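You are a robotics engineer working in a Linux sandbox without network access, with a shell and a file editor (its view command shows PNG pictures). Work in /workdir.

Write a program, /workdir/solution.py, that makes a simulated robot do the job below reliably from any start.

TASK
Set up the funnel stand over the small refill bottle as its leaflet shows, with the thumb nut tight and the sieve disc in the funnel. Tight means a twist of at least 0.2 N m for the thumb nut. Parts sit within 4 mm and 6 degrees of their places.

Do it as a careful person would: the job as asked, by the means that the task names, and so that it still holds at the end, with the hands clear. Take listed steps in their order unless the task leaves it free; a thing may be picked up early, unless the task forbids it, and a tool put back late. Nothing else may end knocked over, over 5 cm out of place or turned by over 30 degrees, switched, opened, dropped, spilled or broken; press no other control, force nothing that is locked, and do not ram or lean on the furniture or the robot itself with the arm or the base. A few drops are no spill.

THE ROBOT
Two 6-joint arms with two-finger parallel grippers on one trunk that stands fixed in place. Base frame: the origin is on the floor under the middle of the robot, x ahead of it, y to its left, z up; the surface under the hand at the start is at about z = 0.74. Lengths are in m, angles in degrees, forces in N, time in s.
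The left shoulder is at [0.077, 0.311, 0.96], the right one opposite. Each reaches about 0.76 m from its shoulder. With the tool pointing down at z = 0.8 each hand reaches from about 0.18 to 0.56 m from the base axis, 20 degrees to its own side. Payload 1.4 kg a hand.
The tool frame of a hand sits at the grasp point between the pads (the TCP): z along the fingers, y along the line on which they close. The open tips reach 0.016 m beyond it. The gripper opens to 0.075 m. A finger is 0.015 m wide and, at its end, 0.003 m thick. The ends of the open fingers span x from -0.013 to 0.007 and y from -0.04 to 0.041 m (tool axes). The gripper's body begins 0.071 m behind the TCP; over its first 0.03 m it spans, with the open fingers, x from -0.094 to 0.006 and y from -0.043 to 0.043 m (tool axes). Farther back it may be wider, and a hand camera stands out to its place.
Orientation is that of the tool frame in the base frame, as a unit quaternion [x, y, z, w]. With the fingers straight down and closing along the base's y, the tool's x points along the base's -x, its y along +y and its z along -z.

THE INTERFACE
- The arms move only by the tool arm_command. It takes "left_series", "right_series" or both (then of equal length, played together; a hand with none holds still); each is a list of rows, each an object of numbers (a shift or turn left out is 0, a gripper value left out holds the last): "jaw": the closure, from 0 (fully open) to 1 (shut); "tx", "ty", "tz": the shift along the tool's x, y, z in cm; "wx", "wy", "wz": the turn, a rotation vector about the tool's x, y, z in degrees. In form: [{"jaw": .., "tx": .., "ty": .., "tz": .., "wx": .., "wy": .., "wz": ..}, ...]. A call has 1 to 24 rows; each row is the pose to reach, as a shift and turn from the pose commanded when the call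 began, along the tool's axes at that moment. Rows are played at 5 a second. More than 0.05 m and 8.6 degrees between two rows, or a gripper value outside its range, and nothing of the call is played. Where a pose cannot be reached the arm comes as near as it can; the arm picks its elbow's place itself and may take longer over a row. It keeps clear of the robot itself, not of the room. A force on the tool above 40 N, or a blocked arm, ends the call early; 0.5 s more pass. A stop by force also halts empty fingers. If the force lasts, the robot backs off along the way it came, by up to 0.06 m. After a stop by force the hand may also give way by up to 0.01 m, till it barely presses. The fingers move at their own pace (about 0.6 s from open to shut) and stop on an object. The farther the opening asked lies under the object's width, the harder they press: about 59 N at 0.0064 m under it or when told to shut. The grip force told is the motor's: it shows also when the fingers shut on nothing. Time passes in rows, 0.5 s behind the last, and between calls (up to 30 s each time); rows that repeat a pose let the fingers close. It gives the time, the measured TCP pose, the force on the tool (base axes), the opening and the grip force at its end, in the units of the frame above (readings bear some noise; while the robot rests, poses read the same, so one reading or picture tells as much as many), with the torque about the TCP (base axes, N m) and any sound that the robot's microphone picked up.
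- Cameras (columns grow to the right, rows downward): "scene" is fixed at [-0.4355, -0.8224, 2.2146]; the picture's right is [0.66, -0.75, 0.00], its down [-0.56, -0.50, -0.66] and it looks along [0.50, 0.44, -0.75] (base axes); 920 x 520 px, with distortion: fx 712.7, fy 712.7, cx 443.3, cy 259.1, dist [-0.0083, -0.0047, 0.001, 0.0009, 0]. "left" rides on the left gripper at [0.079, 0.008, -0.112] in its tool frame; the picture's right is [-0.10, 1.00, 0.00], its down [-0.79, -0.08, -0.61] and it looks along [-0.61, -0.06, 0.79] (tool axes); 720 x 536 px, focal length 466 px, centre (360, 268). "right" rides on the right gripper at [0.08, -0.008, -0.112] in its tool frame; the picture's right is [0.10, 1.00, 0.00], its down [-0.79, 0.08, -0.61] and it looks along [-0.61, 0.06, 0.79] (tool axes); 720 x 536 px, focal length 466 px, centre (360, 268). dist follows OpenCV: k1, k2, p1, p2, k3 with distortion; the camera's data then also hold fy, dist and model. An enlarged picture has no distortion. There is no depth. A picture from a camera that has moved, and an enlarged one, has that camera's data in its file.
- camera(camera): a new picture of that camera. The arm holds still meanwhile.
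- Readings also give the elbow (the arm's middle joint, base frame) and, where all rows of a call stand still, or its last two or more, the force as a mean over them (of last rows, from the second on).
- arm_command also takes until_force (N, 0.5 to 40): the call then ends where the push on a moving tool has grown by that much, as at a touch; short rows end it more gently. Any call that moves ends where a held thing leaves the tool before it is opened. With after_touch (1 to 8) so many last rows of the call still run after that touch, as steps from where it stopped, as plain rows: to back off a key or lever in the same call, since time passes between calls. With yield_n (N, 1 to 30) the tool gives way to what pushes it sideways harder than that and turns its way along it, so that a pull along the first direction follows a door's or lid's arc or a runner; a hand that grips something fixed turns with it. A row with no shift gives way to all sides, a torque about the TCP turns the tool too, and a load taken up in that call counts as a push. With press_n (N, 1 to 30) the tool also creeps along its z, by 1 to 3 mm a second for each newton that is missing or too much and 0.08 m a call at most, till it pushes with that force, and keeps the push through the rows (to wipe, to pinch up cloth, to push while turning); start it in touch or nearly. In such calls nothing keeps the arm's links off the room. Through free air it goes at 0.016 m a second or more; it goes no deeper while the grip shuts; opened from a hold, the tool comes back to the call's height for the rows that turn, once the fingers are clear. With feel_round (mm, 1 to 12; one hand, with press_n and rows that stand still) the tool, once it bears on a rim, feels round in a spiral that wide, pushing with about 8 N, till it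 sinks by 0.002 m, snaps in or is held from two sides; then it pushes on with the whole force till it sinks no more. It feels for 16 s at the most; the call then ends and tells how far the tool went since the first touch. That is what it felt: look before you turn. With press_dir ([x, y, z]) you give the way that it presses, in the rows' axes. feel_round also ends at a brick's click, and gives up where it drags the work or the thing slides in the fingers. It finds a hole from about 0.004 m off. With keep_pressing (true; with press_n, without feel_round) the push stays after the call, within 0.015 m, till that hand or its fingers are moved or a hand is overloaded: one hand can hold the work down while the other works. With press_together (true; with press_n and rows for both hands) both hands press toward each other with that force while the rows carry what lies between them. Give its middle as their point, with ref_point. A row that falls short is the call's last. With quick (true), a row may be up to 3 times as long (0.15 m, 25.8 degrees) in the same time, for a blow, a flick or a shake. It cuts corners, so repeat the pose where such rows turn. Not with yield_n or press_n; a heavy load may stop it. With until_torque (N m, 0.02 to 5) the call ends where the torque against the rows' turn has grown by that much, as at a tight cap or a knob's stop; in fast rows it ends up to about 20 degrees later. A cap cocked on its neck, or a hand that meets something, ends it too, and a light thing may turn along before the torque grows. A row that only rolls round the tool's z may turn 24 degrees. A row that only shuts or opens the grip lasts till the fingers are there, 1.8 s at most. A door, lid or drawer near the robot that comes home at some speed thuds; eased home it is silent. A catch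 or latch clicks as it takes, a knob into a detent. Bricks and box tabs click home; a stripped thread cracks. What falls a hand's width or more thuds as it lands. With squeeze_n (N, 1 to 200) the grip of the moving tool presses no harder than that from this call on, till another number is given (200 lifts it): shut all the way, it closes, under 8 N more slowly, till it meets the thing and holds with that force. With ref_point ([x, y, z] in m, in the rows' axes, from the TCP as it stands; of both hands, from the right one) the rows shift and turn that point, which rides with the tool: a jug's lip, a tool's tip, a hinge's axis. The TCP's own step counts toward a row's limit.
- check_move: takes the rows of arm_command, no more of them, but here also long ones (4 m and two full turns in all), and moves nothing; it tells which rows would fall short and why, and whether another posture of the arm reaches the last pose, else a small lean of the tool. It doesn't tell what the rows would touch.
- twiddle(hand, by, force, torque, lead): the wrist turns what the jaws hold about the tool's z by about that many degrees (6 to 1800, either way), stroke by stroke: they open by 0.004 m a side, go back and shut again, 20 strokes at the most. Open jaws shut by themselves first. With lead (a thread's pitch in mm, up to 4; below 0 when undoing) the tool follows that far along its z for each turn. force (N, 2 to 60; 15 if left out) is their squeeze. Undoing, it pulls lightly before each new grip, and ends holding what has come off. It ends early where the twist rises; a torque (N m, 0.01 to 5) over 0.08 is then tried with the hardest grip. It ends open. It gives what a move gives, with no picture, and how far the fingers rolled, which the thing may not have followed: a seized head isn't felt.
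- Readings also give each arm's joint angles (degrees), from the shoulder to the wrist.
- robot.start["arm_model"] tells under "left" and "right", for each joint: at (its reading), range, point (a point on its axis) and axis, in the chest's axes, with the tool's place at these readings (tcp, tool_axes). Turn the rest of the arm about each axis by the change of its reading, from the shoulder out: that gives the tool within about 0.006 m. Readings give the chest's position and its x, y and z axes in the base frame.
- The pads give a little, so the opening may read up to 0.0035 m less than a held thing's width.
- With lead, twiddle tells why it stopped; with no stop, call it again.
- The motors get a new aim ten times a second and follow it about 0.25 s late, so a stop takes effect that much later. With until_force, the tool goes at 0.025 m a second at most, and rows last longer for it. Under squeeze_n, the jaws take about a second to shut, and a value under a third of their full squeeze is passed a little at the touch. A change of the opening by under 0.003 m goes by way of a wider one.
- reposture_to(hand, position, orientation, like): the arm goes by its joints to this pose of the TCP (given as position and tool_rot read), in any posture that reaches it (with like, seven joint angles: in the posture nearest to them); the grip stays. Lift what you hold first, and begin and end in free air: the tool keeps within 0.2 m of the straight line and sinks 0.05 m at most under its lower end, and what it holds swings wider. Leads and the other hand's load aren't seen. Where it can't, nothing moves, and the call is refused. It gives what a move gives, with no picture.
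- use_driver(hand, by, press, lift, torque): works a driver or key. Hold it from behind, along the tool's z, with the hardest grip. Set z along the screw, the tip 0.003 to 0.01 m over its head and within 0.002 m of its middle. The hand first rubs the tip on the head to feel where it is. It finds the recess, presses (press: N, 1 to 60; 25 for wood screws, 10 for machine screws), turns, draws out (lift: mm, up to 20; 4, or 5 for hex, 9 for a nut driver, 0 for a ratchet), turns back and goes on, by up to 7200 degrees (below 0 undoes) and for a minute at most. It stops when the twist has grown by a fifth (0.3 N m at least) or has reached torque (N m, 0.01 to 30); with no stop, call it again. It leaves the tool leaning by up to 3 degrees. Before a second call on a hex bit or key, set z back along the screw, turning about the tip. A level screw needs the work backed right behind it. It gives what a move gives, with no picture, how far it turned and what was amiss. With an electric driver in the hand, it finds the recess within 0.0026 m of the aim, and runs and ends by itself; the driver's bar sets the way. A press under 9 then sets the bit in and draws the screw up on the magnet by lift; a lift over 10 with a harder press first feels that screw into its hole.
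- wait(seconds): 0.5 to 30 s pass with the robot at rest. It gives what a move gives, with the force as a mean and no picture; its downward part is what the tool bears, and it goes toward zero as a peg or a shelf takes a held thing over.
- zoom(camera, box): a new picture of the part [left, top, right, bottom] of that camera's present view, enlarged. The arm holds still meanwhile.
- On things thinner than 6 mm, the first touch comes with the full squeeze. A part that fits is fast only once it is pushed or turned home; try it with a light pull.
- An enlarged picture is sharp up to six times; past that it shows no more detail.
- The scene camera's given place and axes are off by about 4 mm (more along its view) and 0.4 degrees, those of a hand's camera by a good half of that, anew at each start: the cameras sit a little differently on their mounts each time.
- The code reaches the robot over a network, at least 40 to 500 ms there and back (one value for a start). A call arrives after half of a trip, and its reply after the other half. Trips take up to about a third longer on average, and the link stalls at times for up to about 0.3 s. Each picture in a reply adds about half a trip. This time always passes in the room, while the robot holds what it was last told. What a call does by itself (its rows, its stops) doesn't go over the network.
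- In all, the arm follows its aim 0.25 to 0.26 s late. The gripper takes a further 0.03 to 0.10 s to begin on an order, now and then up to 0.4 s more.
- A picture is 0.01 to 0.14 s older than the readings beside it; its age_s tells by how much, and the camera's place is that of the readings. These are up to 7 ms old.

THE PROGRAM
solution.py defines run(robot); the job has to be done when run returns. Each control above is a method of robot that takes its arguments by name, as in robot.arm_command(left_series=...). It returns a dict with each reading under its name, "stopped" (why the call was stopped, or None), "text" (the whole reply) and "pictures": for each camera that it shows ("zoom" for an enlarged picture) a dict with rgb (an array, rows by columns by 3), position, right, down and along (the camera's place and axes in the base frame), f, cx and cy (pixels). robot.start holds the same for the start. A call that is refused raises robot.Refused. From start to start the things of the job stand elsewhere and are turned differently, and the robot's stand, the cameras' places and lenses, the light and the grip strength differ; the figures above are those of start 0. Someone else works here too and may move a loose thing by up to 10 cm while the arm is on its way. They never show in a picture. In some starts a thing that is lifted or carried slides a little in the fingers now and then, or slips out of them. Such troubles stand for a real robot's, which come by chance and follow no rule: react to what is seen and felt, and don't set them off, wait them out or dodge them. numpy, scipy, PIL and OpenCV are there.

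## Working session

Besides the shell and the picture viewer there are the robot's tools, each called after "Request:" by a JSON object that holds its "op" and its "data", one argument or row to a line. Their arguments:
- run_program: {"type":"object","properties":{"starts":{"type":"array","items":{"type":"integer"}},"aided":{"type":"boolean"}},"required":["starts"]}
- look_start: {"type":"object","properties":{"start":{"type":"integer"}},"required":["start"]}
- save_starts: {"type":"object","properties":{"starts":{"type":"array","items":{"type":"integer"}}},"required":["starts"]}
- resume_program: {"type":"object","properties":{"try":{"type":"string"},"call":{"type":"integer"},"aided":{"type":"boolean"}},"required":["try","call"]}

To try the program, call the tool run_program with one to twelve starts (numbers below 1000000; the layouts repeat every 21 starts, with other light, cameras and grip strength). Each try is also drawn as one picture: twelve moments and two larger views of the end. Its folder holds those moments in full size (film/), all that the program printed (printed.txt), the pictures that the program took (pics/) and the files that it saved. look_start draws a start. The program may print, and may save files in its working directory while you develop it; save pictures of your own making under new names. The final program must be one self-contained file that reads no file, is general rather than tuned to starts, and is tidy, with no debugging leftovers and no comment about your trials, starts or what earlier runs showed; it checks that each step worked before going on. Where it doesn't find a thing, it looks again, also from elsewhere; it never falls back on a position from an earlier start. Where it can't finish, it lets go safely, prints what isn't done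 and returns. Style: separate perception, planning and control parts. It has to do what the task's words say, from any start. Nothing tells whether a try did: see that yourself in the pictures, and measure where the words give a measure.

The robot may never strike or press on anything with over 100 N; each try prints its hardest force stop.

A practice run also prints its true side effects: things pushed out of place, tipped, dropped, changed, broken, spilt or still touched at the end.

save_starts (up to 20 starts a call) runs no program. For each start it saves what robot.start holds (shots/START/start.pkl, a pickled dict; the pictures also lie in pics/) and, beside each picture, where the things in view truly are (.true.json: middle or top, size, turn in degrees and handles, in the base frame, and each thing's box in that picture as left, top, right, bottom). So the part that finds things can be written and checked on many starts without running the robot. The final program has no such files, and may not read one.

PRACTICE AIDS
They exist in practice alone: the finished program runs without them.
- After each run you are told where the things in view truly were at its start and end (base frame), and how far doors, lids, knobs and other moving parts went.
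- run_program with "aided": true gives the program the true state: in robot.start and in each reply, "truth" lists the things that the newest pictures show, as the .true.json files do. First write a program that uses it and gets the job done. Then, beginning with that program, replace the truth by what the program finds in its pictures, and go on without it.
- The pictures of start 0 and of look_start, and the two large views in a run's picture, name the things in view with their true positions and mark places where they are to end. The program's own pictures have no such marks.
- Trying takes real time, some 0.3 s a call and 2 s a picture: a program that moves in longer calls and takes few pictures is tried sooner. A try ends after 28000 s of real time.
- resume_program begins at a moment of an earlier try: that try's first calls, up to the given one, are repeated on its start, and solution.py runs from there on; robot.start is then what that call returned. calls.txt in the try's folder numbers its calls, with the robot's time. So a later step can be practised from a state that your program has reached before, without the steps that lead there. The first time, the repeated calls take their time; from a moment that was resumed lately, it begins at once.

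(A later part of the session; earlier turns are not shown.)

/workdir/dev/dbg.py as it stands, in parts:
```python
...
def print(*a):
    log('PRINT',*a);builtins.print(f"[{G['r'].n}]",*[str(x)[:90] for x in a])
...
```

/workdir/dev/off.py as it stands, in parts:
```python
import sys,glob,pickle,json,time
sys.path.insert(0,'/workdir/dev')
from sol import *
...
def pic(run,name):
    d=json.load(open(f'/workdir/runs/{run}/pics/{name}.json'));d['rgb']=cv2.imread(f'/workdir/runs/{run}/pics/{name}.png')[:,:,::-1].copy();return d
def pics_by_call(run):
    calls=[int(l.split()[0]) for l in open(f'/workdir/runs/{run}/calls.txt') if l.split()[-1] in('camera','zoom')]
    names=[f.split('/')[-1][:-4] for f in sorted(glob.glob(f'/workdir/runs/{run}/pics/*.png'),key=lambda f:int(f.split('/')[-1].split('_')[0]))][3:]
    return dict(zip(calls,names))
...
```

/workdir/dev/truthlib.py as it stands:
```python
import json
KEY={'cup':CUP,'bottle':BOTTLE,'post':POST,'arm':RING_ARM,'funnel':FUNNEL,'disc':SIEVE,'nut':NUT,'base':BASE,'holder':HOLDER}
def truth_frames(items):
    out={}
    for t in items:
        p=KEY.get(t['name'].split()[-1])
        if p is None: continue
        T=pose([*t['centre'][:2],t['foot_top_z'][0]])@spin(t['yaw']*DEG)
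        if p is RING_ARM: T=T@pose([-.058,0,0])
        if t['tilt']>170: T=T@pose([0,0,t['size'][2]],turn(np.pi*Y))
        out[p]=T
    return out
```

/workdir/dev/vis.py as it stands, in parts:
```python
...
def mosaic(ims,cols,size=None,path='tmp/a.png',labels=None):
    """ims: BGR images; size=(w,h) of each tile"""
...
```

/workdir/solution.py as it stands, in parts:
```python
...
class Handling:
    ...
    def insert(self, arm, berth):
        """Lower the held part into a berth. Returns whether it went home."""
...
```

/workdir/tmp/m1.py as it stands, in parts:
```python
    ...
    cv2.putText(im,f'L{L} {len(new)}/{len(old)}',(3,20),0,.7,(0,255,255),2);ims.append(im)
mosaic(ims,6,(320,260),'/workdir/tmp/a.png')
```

Request:
{"op": "run_program", "data": {
  "starts": [275,281,284,285,286,287,288,290,291,297,298,385],
  "aided": false
}}

```text
start 275: the program ran to its end; ended at 1034 s after 525 calls; force stops 0; side effects: none; picture: runs/056_start275/film.png
truly, at the start (base frame, m): drip cup middle [0.393, -0.144, 0.749], turned -53.0 degrees; small refill bottle middle [0.349, -0.263, 0.802], turned 73.0 degrees; square post middle [0.53, 0.082, 0.849], turned -70.0 degrees; ring arm middle [0.324, 0.032, 0.746], turned 125.0 degrees; small orange funnel middle [0.535, 0.296, 0.779], turned -61.0 degrees; sieve disc middle [0.542, -0.33, 0.755], turned -127.0 degrees; thumb nut middle [0.372, 0.227, 0.747], turned 24.0 degrees; funnel holder middle [0.513, 0.129, 0.78], turned -70.0 degrees
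truly, at the end (base frame, m): drip cup middle [0.521, -0.135, 0.767], turned -111.0 degrees; small refill bottle middle [0.521, -0.135, 0.823], turned 148.0 degrees; square post middle [0.52, -0.041, 0.853], turned -90.0 degrees; ring arm middle [0.52, -0.099, 0.926], turned -90.0 degrees; small orange funnel middle [0.519, -0.135, 0.909], turned -151.0 degrees; sieve disc middle [0.518, -0.135, 0.949], turned -52.0 degrees; thumb nut middle [0.52, -0.041, 0.94], turned -58.0 degrees
The funnel stand is set up.

start 281: the program ran to its end; ended at 1173 s after 600 calls; force stops 0; side effects: none; picture: runs/056_start281/film.png
truly, at the start (base frame, m): drip cup middle [0.274, -0.074, 0.749], turned 165.0 degrees; small refill bottle middle [0.412, -0.298, 0.802], turned 21.0 degrees; square post middle [0.541, 0.176, 0.849], turned -73.0 degrees; ring arm middle [0.307, 0.23, 0.746], turned 175.0 degrees; small orange funnel middle [0.504, 0.105, 0.779], turned -172.0 degrees; sieve disc middle [0.366, -0.064, 0.755], turned 9.0 degrees; thumb nut middle [0.3, 0.116, 0.747], turned -37.0 degrees; funnel stand base middle [0.47, -0.05, 0.774], turned -90.0 degrees; funnel holder middle [0.526, 0.224, 0.78], turned -73.0 degrees; funnel stand leaflet middle [0.683, -0.122, 0.873], turned -93.0 degrees
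truly, at the end (base frame, m): drip cup middle [0.47, -0.085, 0.767], turned -106.0 degrees; small refill bottle middle [0.471, -0.085, 0.823], turned 95.0 degrees; square post middle [0.47, 0.01, 0.853], turned -90.0 degrees; ring arm middle [0.47, -0.049, 0.926], turned -90.0 degrees; small orange funnel middle [0.47, -0.085, 0.91], turned 158.0 degrees; sieve disc middle [0.47, -0.084, 0.949], turned 39.0 degrees; thumb nut middle [0.47, 0.009, 0.94], turned -155.0 degrees; funnel holder middle [0.526, 0.224, 0.78], turned -73.0 degrees
Setback: the ring arm is not where it was.
Setback: the ring arm is not where it was.
Setback: the ring arm cannot be put there as it is held.
The funnel stand is set up.

start 284: the program ran to its end; ended at 927 s after 506 calls; force stops 0; side effects: none; picture: runs/056_start284/film.png
truly, at the start (base frame, m): drip cup middle [0.35, -0.09, 0.749], turned 167.0 degrees; small refill bottle middle [0.569, -0.264, 0.802], turned -44.0 degrees; square post middle [0.564, 0.1, 0.849], turned -99.0 degrees; ring arm middle [0.259, 0.145, 0.746], turned -141.0 degrees; small orange funnel middle [0.4, 0.241, 0.779], turned -72.0 degrees; sieve disc middle [0.397, -0.512, 0.755], turned 51.0 degrees; thumb nut middle [0.326, -0.26, 0.747], turned 41.0 degrees
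truly, at the end (base frame, m): drip cup middle [0.47, -0.134, 0.767], turned 116.0 degrees; small refill bottle middle [0.471, -0.134, 0.823], turned 16.0 degrees; square post middle [0.47, -0.041, 0.853], turned -90.0 degrees; ring arm middle [0.47, -0.099, 0.926], turned -90.0 degrees; small orange funnel middle [0.471, -0.135, 0.909], turned -162.0 degrees; sieve disc middle [0.471, -0.136, 0.949], turned 170.0 degrees; thumb nut middle [0.47, -0.041, 0.94], turned 97.0 degrees
Setback: the drip cup is not where it was.
Setback: the drip cup is not where it was.
The funnel stand is set up.

start 285: the program ran to its end; ended at 1319 s after 689 calls; force stops 0; side effects: none; picture: runs/056_start285/film.png
truly, at the start (base frame, m): drip cup middle [0.331, -0.043, 0.749], turned -94.0 degrees; small refill bottle middle [0.382, -0.134, 0.802], turned 110.0 degrees; square post middle [0.49, 0.173, 0.849], turned -109.0 degrees; ring arm middle [0.302, 0.132, 0.746], turned 78.0 degrees; small orange funnel middle [0.568, 0.218, 0.779], turned -42.0 degrees; sieve disc middle [0.522, -0.286, 0.755], turned -36.0 degrees; thumb nut middle [0.693, 0.159, 0.747], turned -124.0 degrees
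truly, at the end (base frame, m): drip cup middle [0.521, -0.135, 0.767], turned -78.0 degrees; small refill bottle middle [0.521, -0.135, 0.823], turned 51.0 degrees; square post middle [0.52, -0.041, 0.853], turned -90.0 degrees; ring arm middle [0.52, -0.099, 0.926], turned -90.0 degrees; small orange funnel middle [0.521, -0.135, 0.909], turned -44.0 degrees; sieve disc middle [0.521, -0.135, 0.949], turned 39.0 degrees; thumb nut middle [0.52, -0.041, 0.94], turned 162.0 degrees; funnel holder middle [0.505, 0.22, 0.78], turned -109.0 degrees
Setback: the funnel is not where it was.
The funnel stand is set up.

start 286: the program ran to its end; ended at 995 s after 488 calls; force stops 0; side effects: none; picture: runs/056_start286/film.png
truly, at the start (base frame, m): drip cup middle [0.397, -0.29, 0.749], turned -87.0 degrees; small refill bottle middle [0.312, -0.379, 0.802], turned 45.0 degrees; square post middle [0.697, 0.018, 0.849], turned -118.0 degrees; ring arm middle [0.515, 0.166, 0.746], turned 29.0 degrees; small orange funnel middle [0.479, 0.009, 0.779], turned -66.0 degrees; sieve disc middle [0.293, -0.17, 0.755], turned 111.0 degrees; thumb nut middle [0.393, -0.138, 0.747], turned -147.0 degrees; funnel stand base middle [0.509, -0.156, 0.774], turned -135.0 degrees; funnel stand leaflet middle [0.699, -0.346, 0.873], turned -135.0 degrees
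truly, at the end (base frame, m): drip cup middle [0.485, -0.18, 0.767], turned -119.0 degrees; small refill bottle middle [0.485, -0.179, 0.823], turned 135.0 degrees; square post middle [0.551, -0.113, 0.853], turned -136.0 degrees; ring arm middle [0.51, -0.155, 0.926], turned -135.0 degrees; small orange funnel middle [0.485, -0.18, 0.91], turned -95.0 degrees; sieve disc middle [0.487, -0.18, 0.949], turned 37.0 degrees; thumb nut middle [0.551, -0.114, 0.94], turned -129.0 degrees
Setback: the drip cup is not where it was.
The funnel stand is set up.

start 287: the program ran to its end; ended at 1159 s after 589 calls; force stops 0; side effects: none; picture: runs/056_start287/film.png
truly, at the start (base frame, m): drip cup middle [0.317, 0.003, 0.749], turned -133.0 degrees; small refill bottle middle [0.39, -0.248, 0.802], turned 32.0 degrees; square post middle [0.528, 0.247, 0.849], turned -85.0 degrees; ring arm middle [0.26, 0.222, 0.746], turned 165.0 degrees; small orange funnel middle [0.39, 0.222, 0.779], turned 116.0 degrees; sieve disc middle [0.545, -0.298, 0.755], turned 150.0 degrees; thumb nut middle [0.633, 0.169, 0.747], turned -139.0 degrees; funnel holder middle [0.524, 0.297, 0.78], turned -85.0 degrees; funnel stand base middle [0.47, 0.0, 0.774], turned -90.0 degrees
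truly, at the end (base frame, m): drip cup middle [0.471, -0.035, 0.767], turned 155.0 degrees; small refill bottle middle [0.471, -0.035, 0.823], turned 121.0 degrees; square post middle [0.47, 0.059, 0.853], turned -90.0 degrees; ring arm middle [0.471, 0.001, 0.926], turned -89.0 degrees; small orange funnel middle [0.471, -0.035, 0.909], turned 26.0 degrees; sieve disc middle [0.47, -0.034, 0.949], turned -151.0 degrees; thumb nut middle [0.47, 0.059, 0.94], turned 166.0 degrees; funnel holder middle [0.522, 0.297, 0.78], turned -86.0 degrees
Setback: the drip cup is not where it was.
The funnel stand is set up.

start 288: the program ran to its end; ended at 1030 s after 561 calls; force stops 0; side effects: none; picture: runs/056_start288/film.png
truly, at the start (base frame, m): drip cup middle [0.374, 0.019, 0.749], turned -87.0 degrees; small refill bottle middle [0.49, -0.277, 0.802], turned 39.0 degrees; square post middle [0.56, 0.16, 0.849], turned -90.0 degrees; ring arm middle [0.421, 0.236, 0.746], turned 87.0 degrees; small orange funnel middle [0.484, 0.263, 0.779], turned 8.0 degrees; sieve disc middle [0.39, -0.199, 0.755], turned -17.0 degrees; thumb nut middle [0.506, 0.088, 0.747], turned 147.0 degrees; funnel holder middle [0.56, 0.21, 0.78], turned -90.0 degrees; funnel stand base middle [0.52, -0.05, 0.774], turned -90.0 degrees
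truly, at the end (base frame, m): drip cup middle [0.519, -0.085, 0.767], turned -147.0 degrees; small refill bottle middle [0.519, -0.084, 0.823], turned 97.0 degrees; square post middle [0.52, 0.009, 0.853], turned -90.0 degrees; ring arm middle [0.519, -0.049, 0.926], turned -91.0 degrees; small orange funnel middle [0.519, -0.085, 0.909], turned -21.0 degrees; sieve disc middle [0.518, -0.085, 0.949], turned -78.0 degrees; thumb nut middle [0.52, 0.009, 0.94], turned 125.0 degrees
The funnel stand is set up.

start 290: the program ran to its end; ended at 1318 s after 566 calls; force stops 0; side effects: none; picture: runs/056_start290/film.png
truly, at the start (base frame, m): drip cup middle [0.568, -0.39, 0.749], turned 96.0 degrees; small refill bottle middle [0.48, -0.235, 0.802], turned -115.0 degrees; square post middle [0.536, 0.114, 0.849], turned -114.0 degrees; ring arm middle [0.393, 0.234, 0.746], turned -111.0 degrees; small orange funnel middle [0.39, 0.265, 0.779], turned 145.0 degrees; sieve disc middle [0.297, -0.334, 0.755], turned 57.0 degrees; thumb nut middle [0.374, -0.054, 0.747], turned -124.0 degrees; funnel stand base middle [0.47, -0.05, 0.774], turned -90.0 degrees; funnel holder middle [0.556, 0.16, 0.78], turned -114.0 degrees
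truly, at the end (base frame, m): drip cup middle [0.47, -0.085, 0.767], turned 170.0 degrees; small refill bottle middle [0.471, -0.084, 0.823], turned -70.0 degrees; square post middle [0.47, 0.009, 0.853], turned -90.0 degrees; ring arm middle [0.47, -0.049, 0.926], turned -90.0 degrees; small orange funnel middle [0.469, -0.086, 0.909], turned 7.0 degrees; sieve disc middle [0.471, -0.086, 0.949], turned 161.0 degrees; thumb nut middle [0.47, 0.009, 0.94], turned -93.0 degrees
The funnel stand is set up.

start 291: the program ran to its end; ended at 1069 s after 517 calls; force stops 0; side effects: none; picture: runs/056_start291/film.png
truly, at the start (base frame, m): drip cup middle [0.306, -0.076, 0.749], turned -132.0 degrees; small refill bottle middle [0.269, -0.25, 0.802], turned -116.0 degrees; square post middle [0.532, 0.162, 0.849], turned -81.0 degrees; ring arm middle [0.287, 0.068, 0.746], turned 132.0 degrees; small orange funnel middle [0.309, 0.204, 0.779], turned 0.0 degrees; sieve disc middle [0.455, -0.369, 0.755], turned 41.0 degrees; thumb nut middle [0.584, 0.087, 0.747], turned -103.0 degrees; funnel holder middle [0.524, 0.211, 0.78], turned -81.0 degrees; funnel stand base middle [0.47, -0.05, 0.774], turned -90.0 degrees
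truly, at the end (base frame, m): drip cup middle [0.469, -0.085, 0.767], turned 154.0 degrees; small refill bottle middle [0.469, -0.084, 0.823], turned -41.0 degrees; square post middle [0.47, 0.009, 0.853], turned -90.0 degrees; ring arm middle [0.471, -0.049, 0.926], turned -90.0 degrees; small orange funnel middle [0.471, -0.086, 0.909], turned -59.0 degrees; sieve disc middle [0.471, -0.086, 0.949], turned 145.0 degrees; thumb nut middle [0.47, 0.009, 0.94], turned -175.0 degrees; funnel holder middle [0.524, 0.211, 0.78], turned -81.0 degrees
The funnel stand is set up.

start 297: the program ran to its end; ended at 1200 s after 567 calls; force stops 0; side effects: none; picture: runs/056_start297/film.png
truly, at the start (base frame, m): drip cup middle [0.403, -0.156, 0.749], turned 159.0 degrees; small refill bottle middle [0.427, -0.366, 0.802], turned 73.0 degrees; square post middle [0.628, 0.014, 0.849], turned -93.0 degrees; ring arm middle [0.496, 0.077, 0.746], turned 79.0 degrees; small orange funnel middle [0.518, 0.21, 0.779], turned -115.0 degrees; sieve disc middle [0.508, -0.342, 0.755], turned 70.0 degrees; thumb nut middle [0.591, -0.379, 0.747], turned -56.0 degrees
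truly, at the end (base frame, m): drip cup middle [0.57, -0.235, 0.767], turned 84.0 degrees; small refill bottle middle [0.569, -0.234, 0.823], turned 147.0 degrees; square post middle [0.57, -0.141, 0.853], turned -90.0 degrees; ring arm middle [0.57, -0.199, 0.926], turned -91.0 degrees; small orange funnel middle [0.568, -0.235, 0.909], turned 133.0 degrees; sieve disc middle [0.569, -0.235, 0.949], turned 9.0 degrees; thumb nut middle [0.57, -0.141, 0.94], turned -31.0 degrees
The funnel stand is set up.

start 298: the program ran to its end; ended at 1056 s after 514 calls; force stops 0; side effects: none; picture: runs/056_start298/film.png
truly, at the start (base frame, m): drip cup middle [0.311, -0.179, 0.749], turned 148.0 degrees; small refill bottle middle [0.205, -0.448, 0.802], turned 176.0 degrees; square post middle [0.655, 0.021, 0.849], turned -155.0 degrees; ring arm middle [0.403, 0.004, 0.746], turned -144.0 degrees; small orange funnel middle [0.465, 0.054, 0.779], turned -84.0 degrees; sieve disc middle [0.424, -0.298, 0.755], turned -3.0 degrees; thumb nut middle [0.616, -0.18, 0.747], turned 38.0 degrees; funnel stand base middle [0.509, -0.156, 0.774], turned -135.0 degrees; funnel stand leaflet middle [0.722, -0.323, 0.873], turned -134.0 degrees
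truly, at the end (base frame, m): drip cup middle [0.485, -0.18, 0.767], turned 88.0 degrees; small refill bottle middle [0.486, -0.18, 0.823], turned -154.0 degrees; square post middle [0.551, -0.113, 0.853], turned -136.0 degrees; ring arm middle [0.51, -0.155, 0.926], turned -135.0 degrees; small orange funnel middle [0.483, -0.18, 0.91], turned -39.0 degrees; sieve disc middle [0.485, -0.18, 0.949], turned -63.0 degrees; thumb nut middle [0.551, -0.114, 0.94], turned -26.0 degrees
The funnel stand is set up.

start 385: the program ran to its end; ended at 1202 s after 609 calls; force stops 0; side effects: none; picture: runs/056_start385/film.png
truly, at the start (base frame, m): drip cup middle [0.312, -0.021, 0.749], turned -117.0 degrees; small refill bottle middle [0.349, -0.147, 0.802], turned 163.0 degrees; square post middle [0.553, 0.151, 0.849], turned -69.0 degrees; ring arm middle [0.306, 0.188, 0.746], turned 78.0 degrees; small orange funnel middle [0.575, -0.043, 0.779], turned -15.0 degrees; sieve disc middle [0.49, -0.375, 0.755], turned 71.0 degrees; thumb nut middle [0.346, -0.245, 0.747], turned 113.0 degrees; funnel stand base middle [0.47, -0.05, 0.774], turned -90.0 degrees; funnel holder middle [0.535, 0.197, 0.78], turned -69.0 degrees
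truly, at the end (base frame, m): drip cup middle [0.471, -0.085, 0.767], turned -177.0 degrees; small refill bottle middle [0.471, -0.086, 0.823], turned 104.0 degrees; square post middle [0.47, 0.009, 0.853], turned -90.0 degrees; ring arm middle [0.47, -0.049, 0.926], turned -90.0 degrees; small orange funnel middle [0.47, -0.085, 0.909], turned 0.0 degrees; sieve disc middle [0.471, -0.084, 0.949], turned 176.0 degrees; thumb nut middle [0.47, 0.009, 0.94], turned 154.0 degrees; funnel holder middle [0.535, 0.197, 0.78], turned -69.0 degrees
The funnel stand is set up.
```

```bash
cd /workdir; cmp solution.py tmp/solution_056.py && cmp solution.py runs/056_start385/solution.py && echo same; grep -c "development only" solution.py; grep -n "truth\|open(\|pickle" solution.py; cat > tmp/m3.py <<'E'
import sys;sys.path.insert(0,'/workdir/dev')
from off import *
ims=[]
for d in sorted(glob.glob('/workdir/runs/056_*')):
    run=d.split('/')[-1];m=pics_by_call(run);c=[c for c in m if 'scene' not in m[c] and 'zoom' not in m[c]][-1]
    im=np.ascontiguousarray(pic(run,m[c])['rgb'][:,:,::-1]);cv2.putText(im,run[4:],(5,40),0,1.2,(0,0,255),3);ims.append(im)
mosaic(ims,4,(450,335),'/workdir/tmp/b.png')
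m=pics_by_call('056_start281');ims=[]
for c in [c for c in m if 150<c<300 and 'zoom' not in m[c]][:24]:
    im=np.ascontiguousarray(pic('056_start281',m[c])['rgb'][:,:,::-1]);cv2.putText(im,f'{c} {m[c][4:]}',(5,40),0,1.2,(0,0,255),3);ims.append(im)
mosaic(ims,6,(320,238),'/workdir/tmp/a.png')
E
python3 tmp/m3.py
```

```text
same
0
```

View /workdir/tmp/b.png

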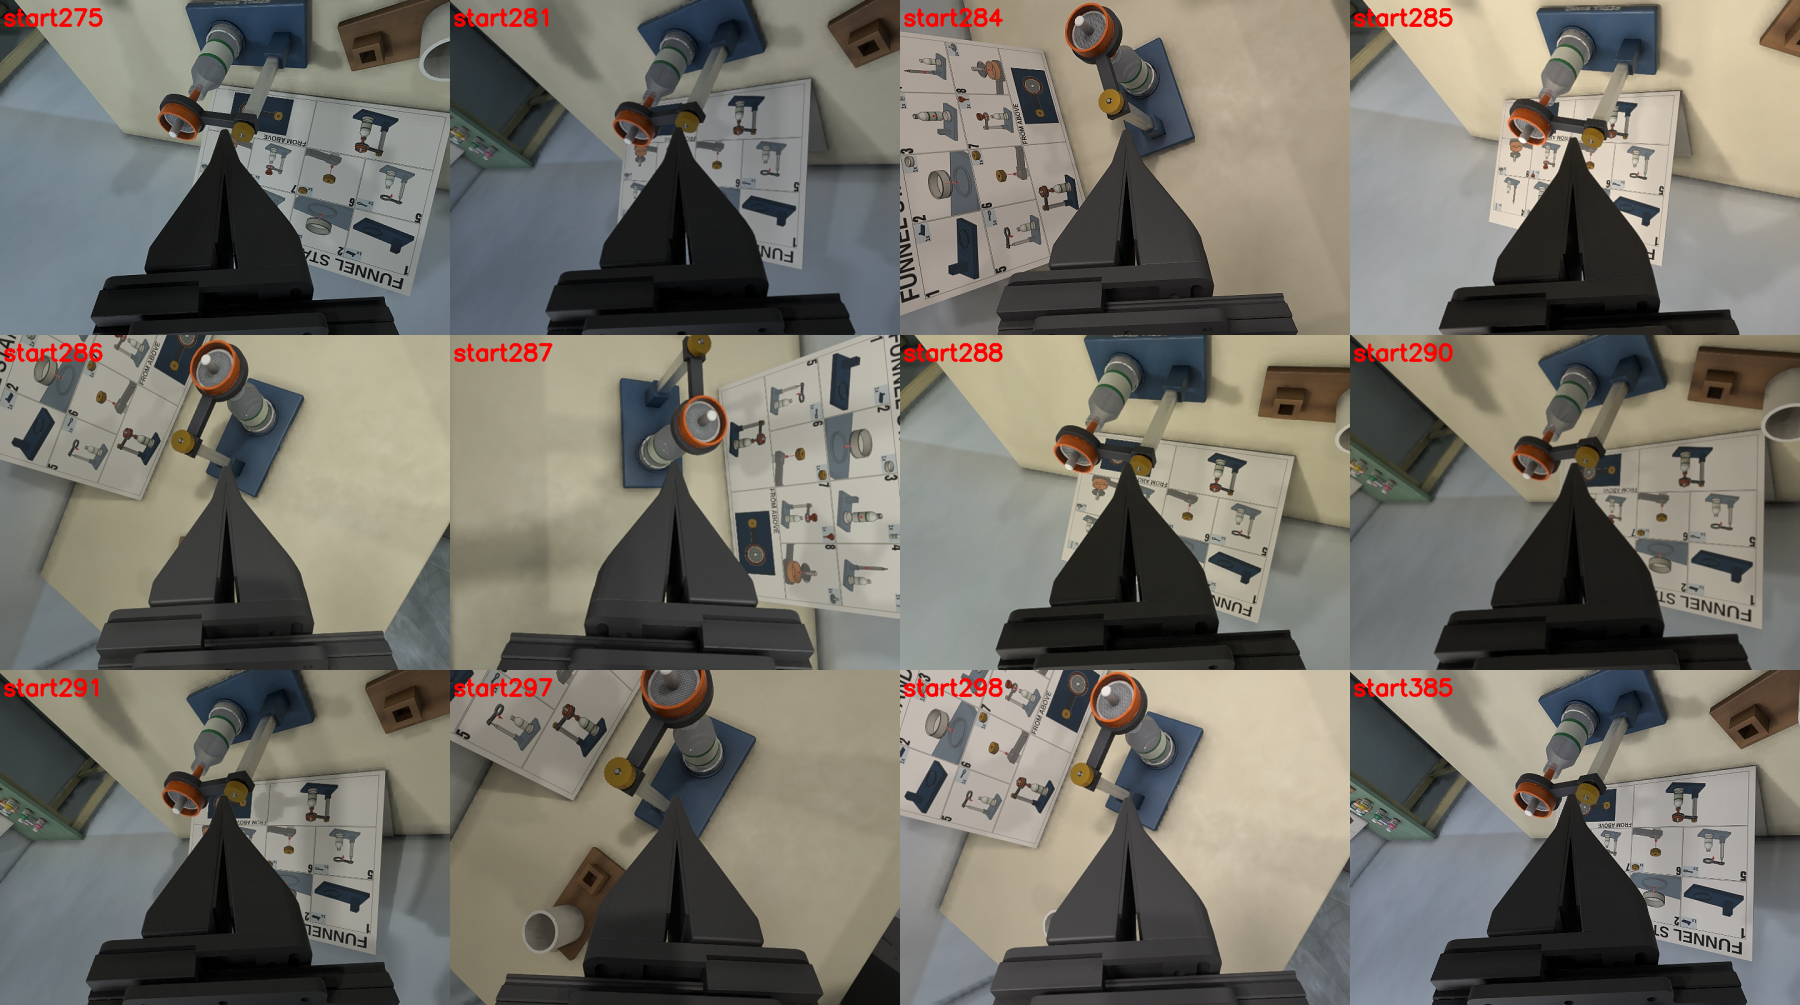

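View /workdir/tmp/a.png

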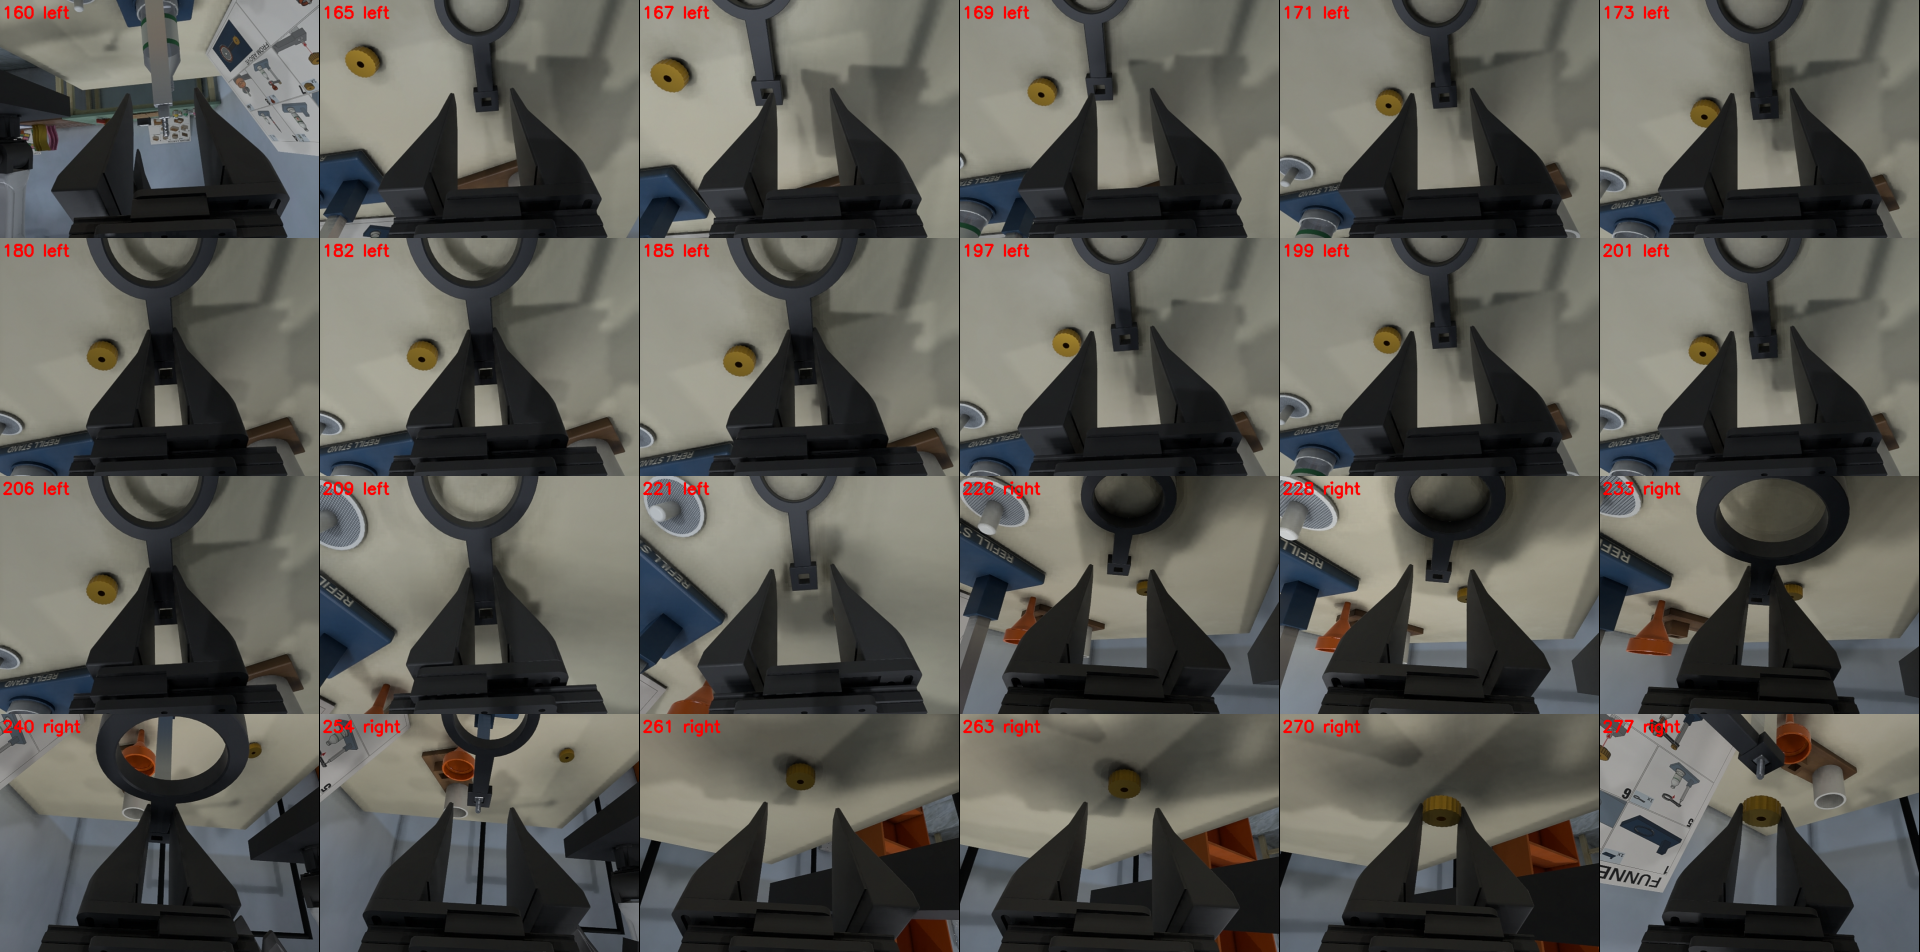

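```bash
cd /workdir && cmp solution.py tmp/solution_056.py && echo identical && python3 -c "import ast;ast.parse(open('solution.py').read());print('parses')" && wc -l solution.py && grep -nE "open\(|pickle|truth|np\.load|imread|imwrite|\.save\(" solution.py | head -20
```

```text
identical
parses
2450 solution.py
```

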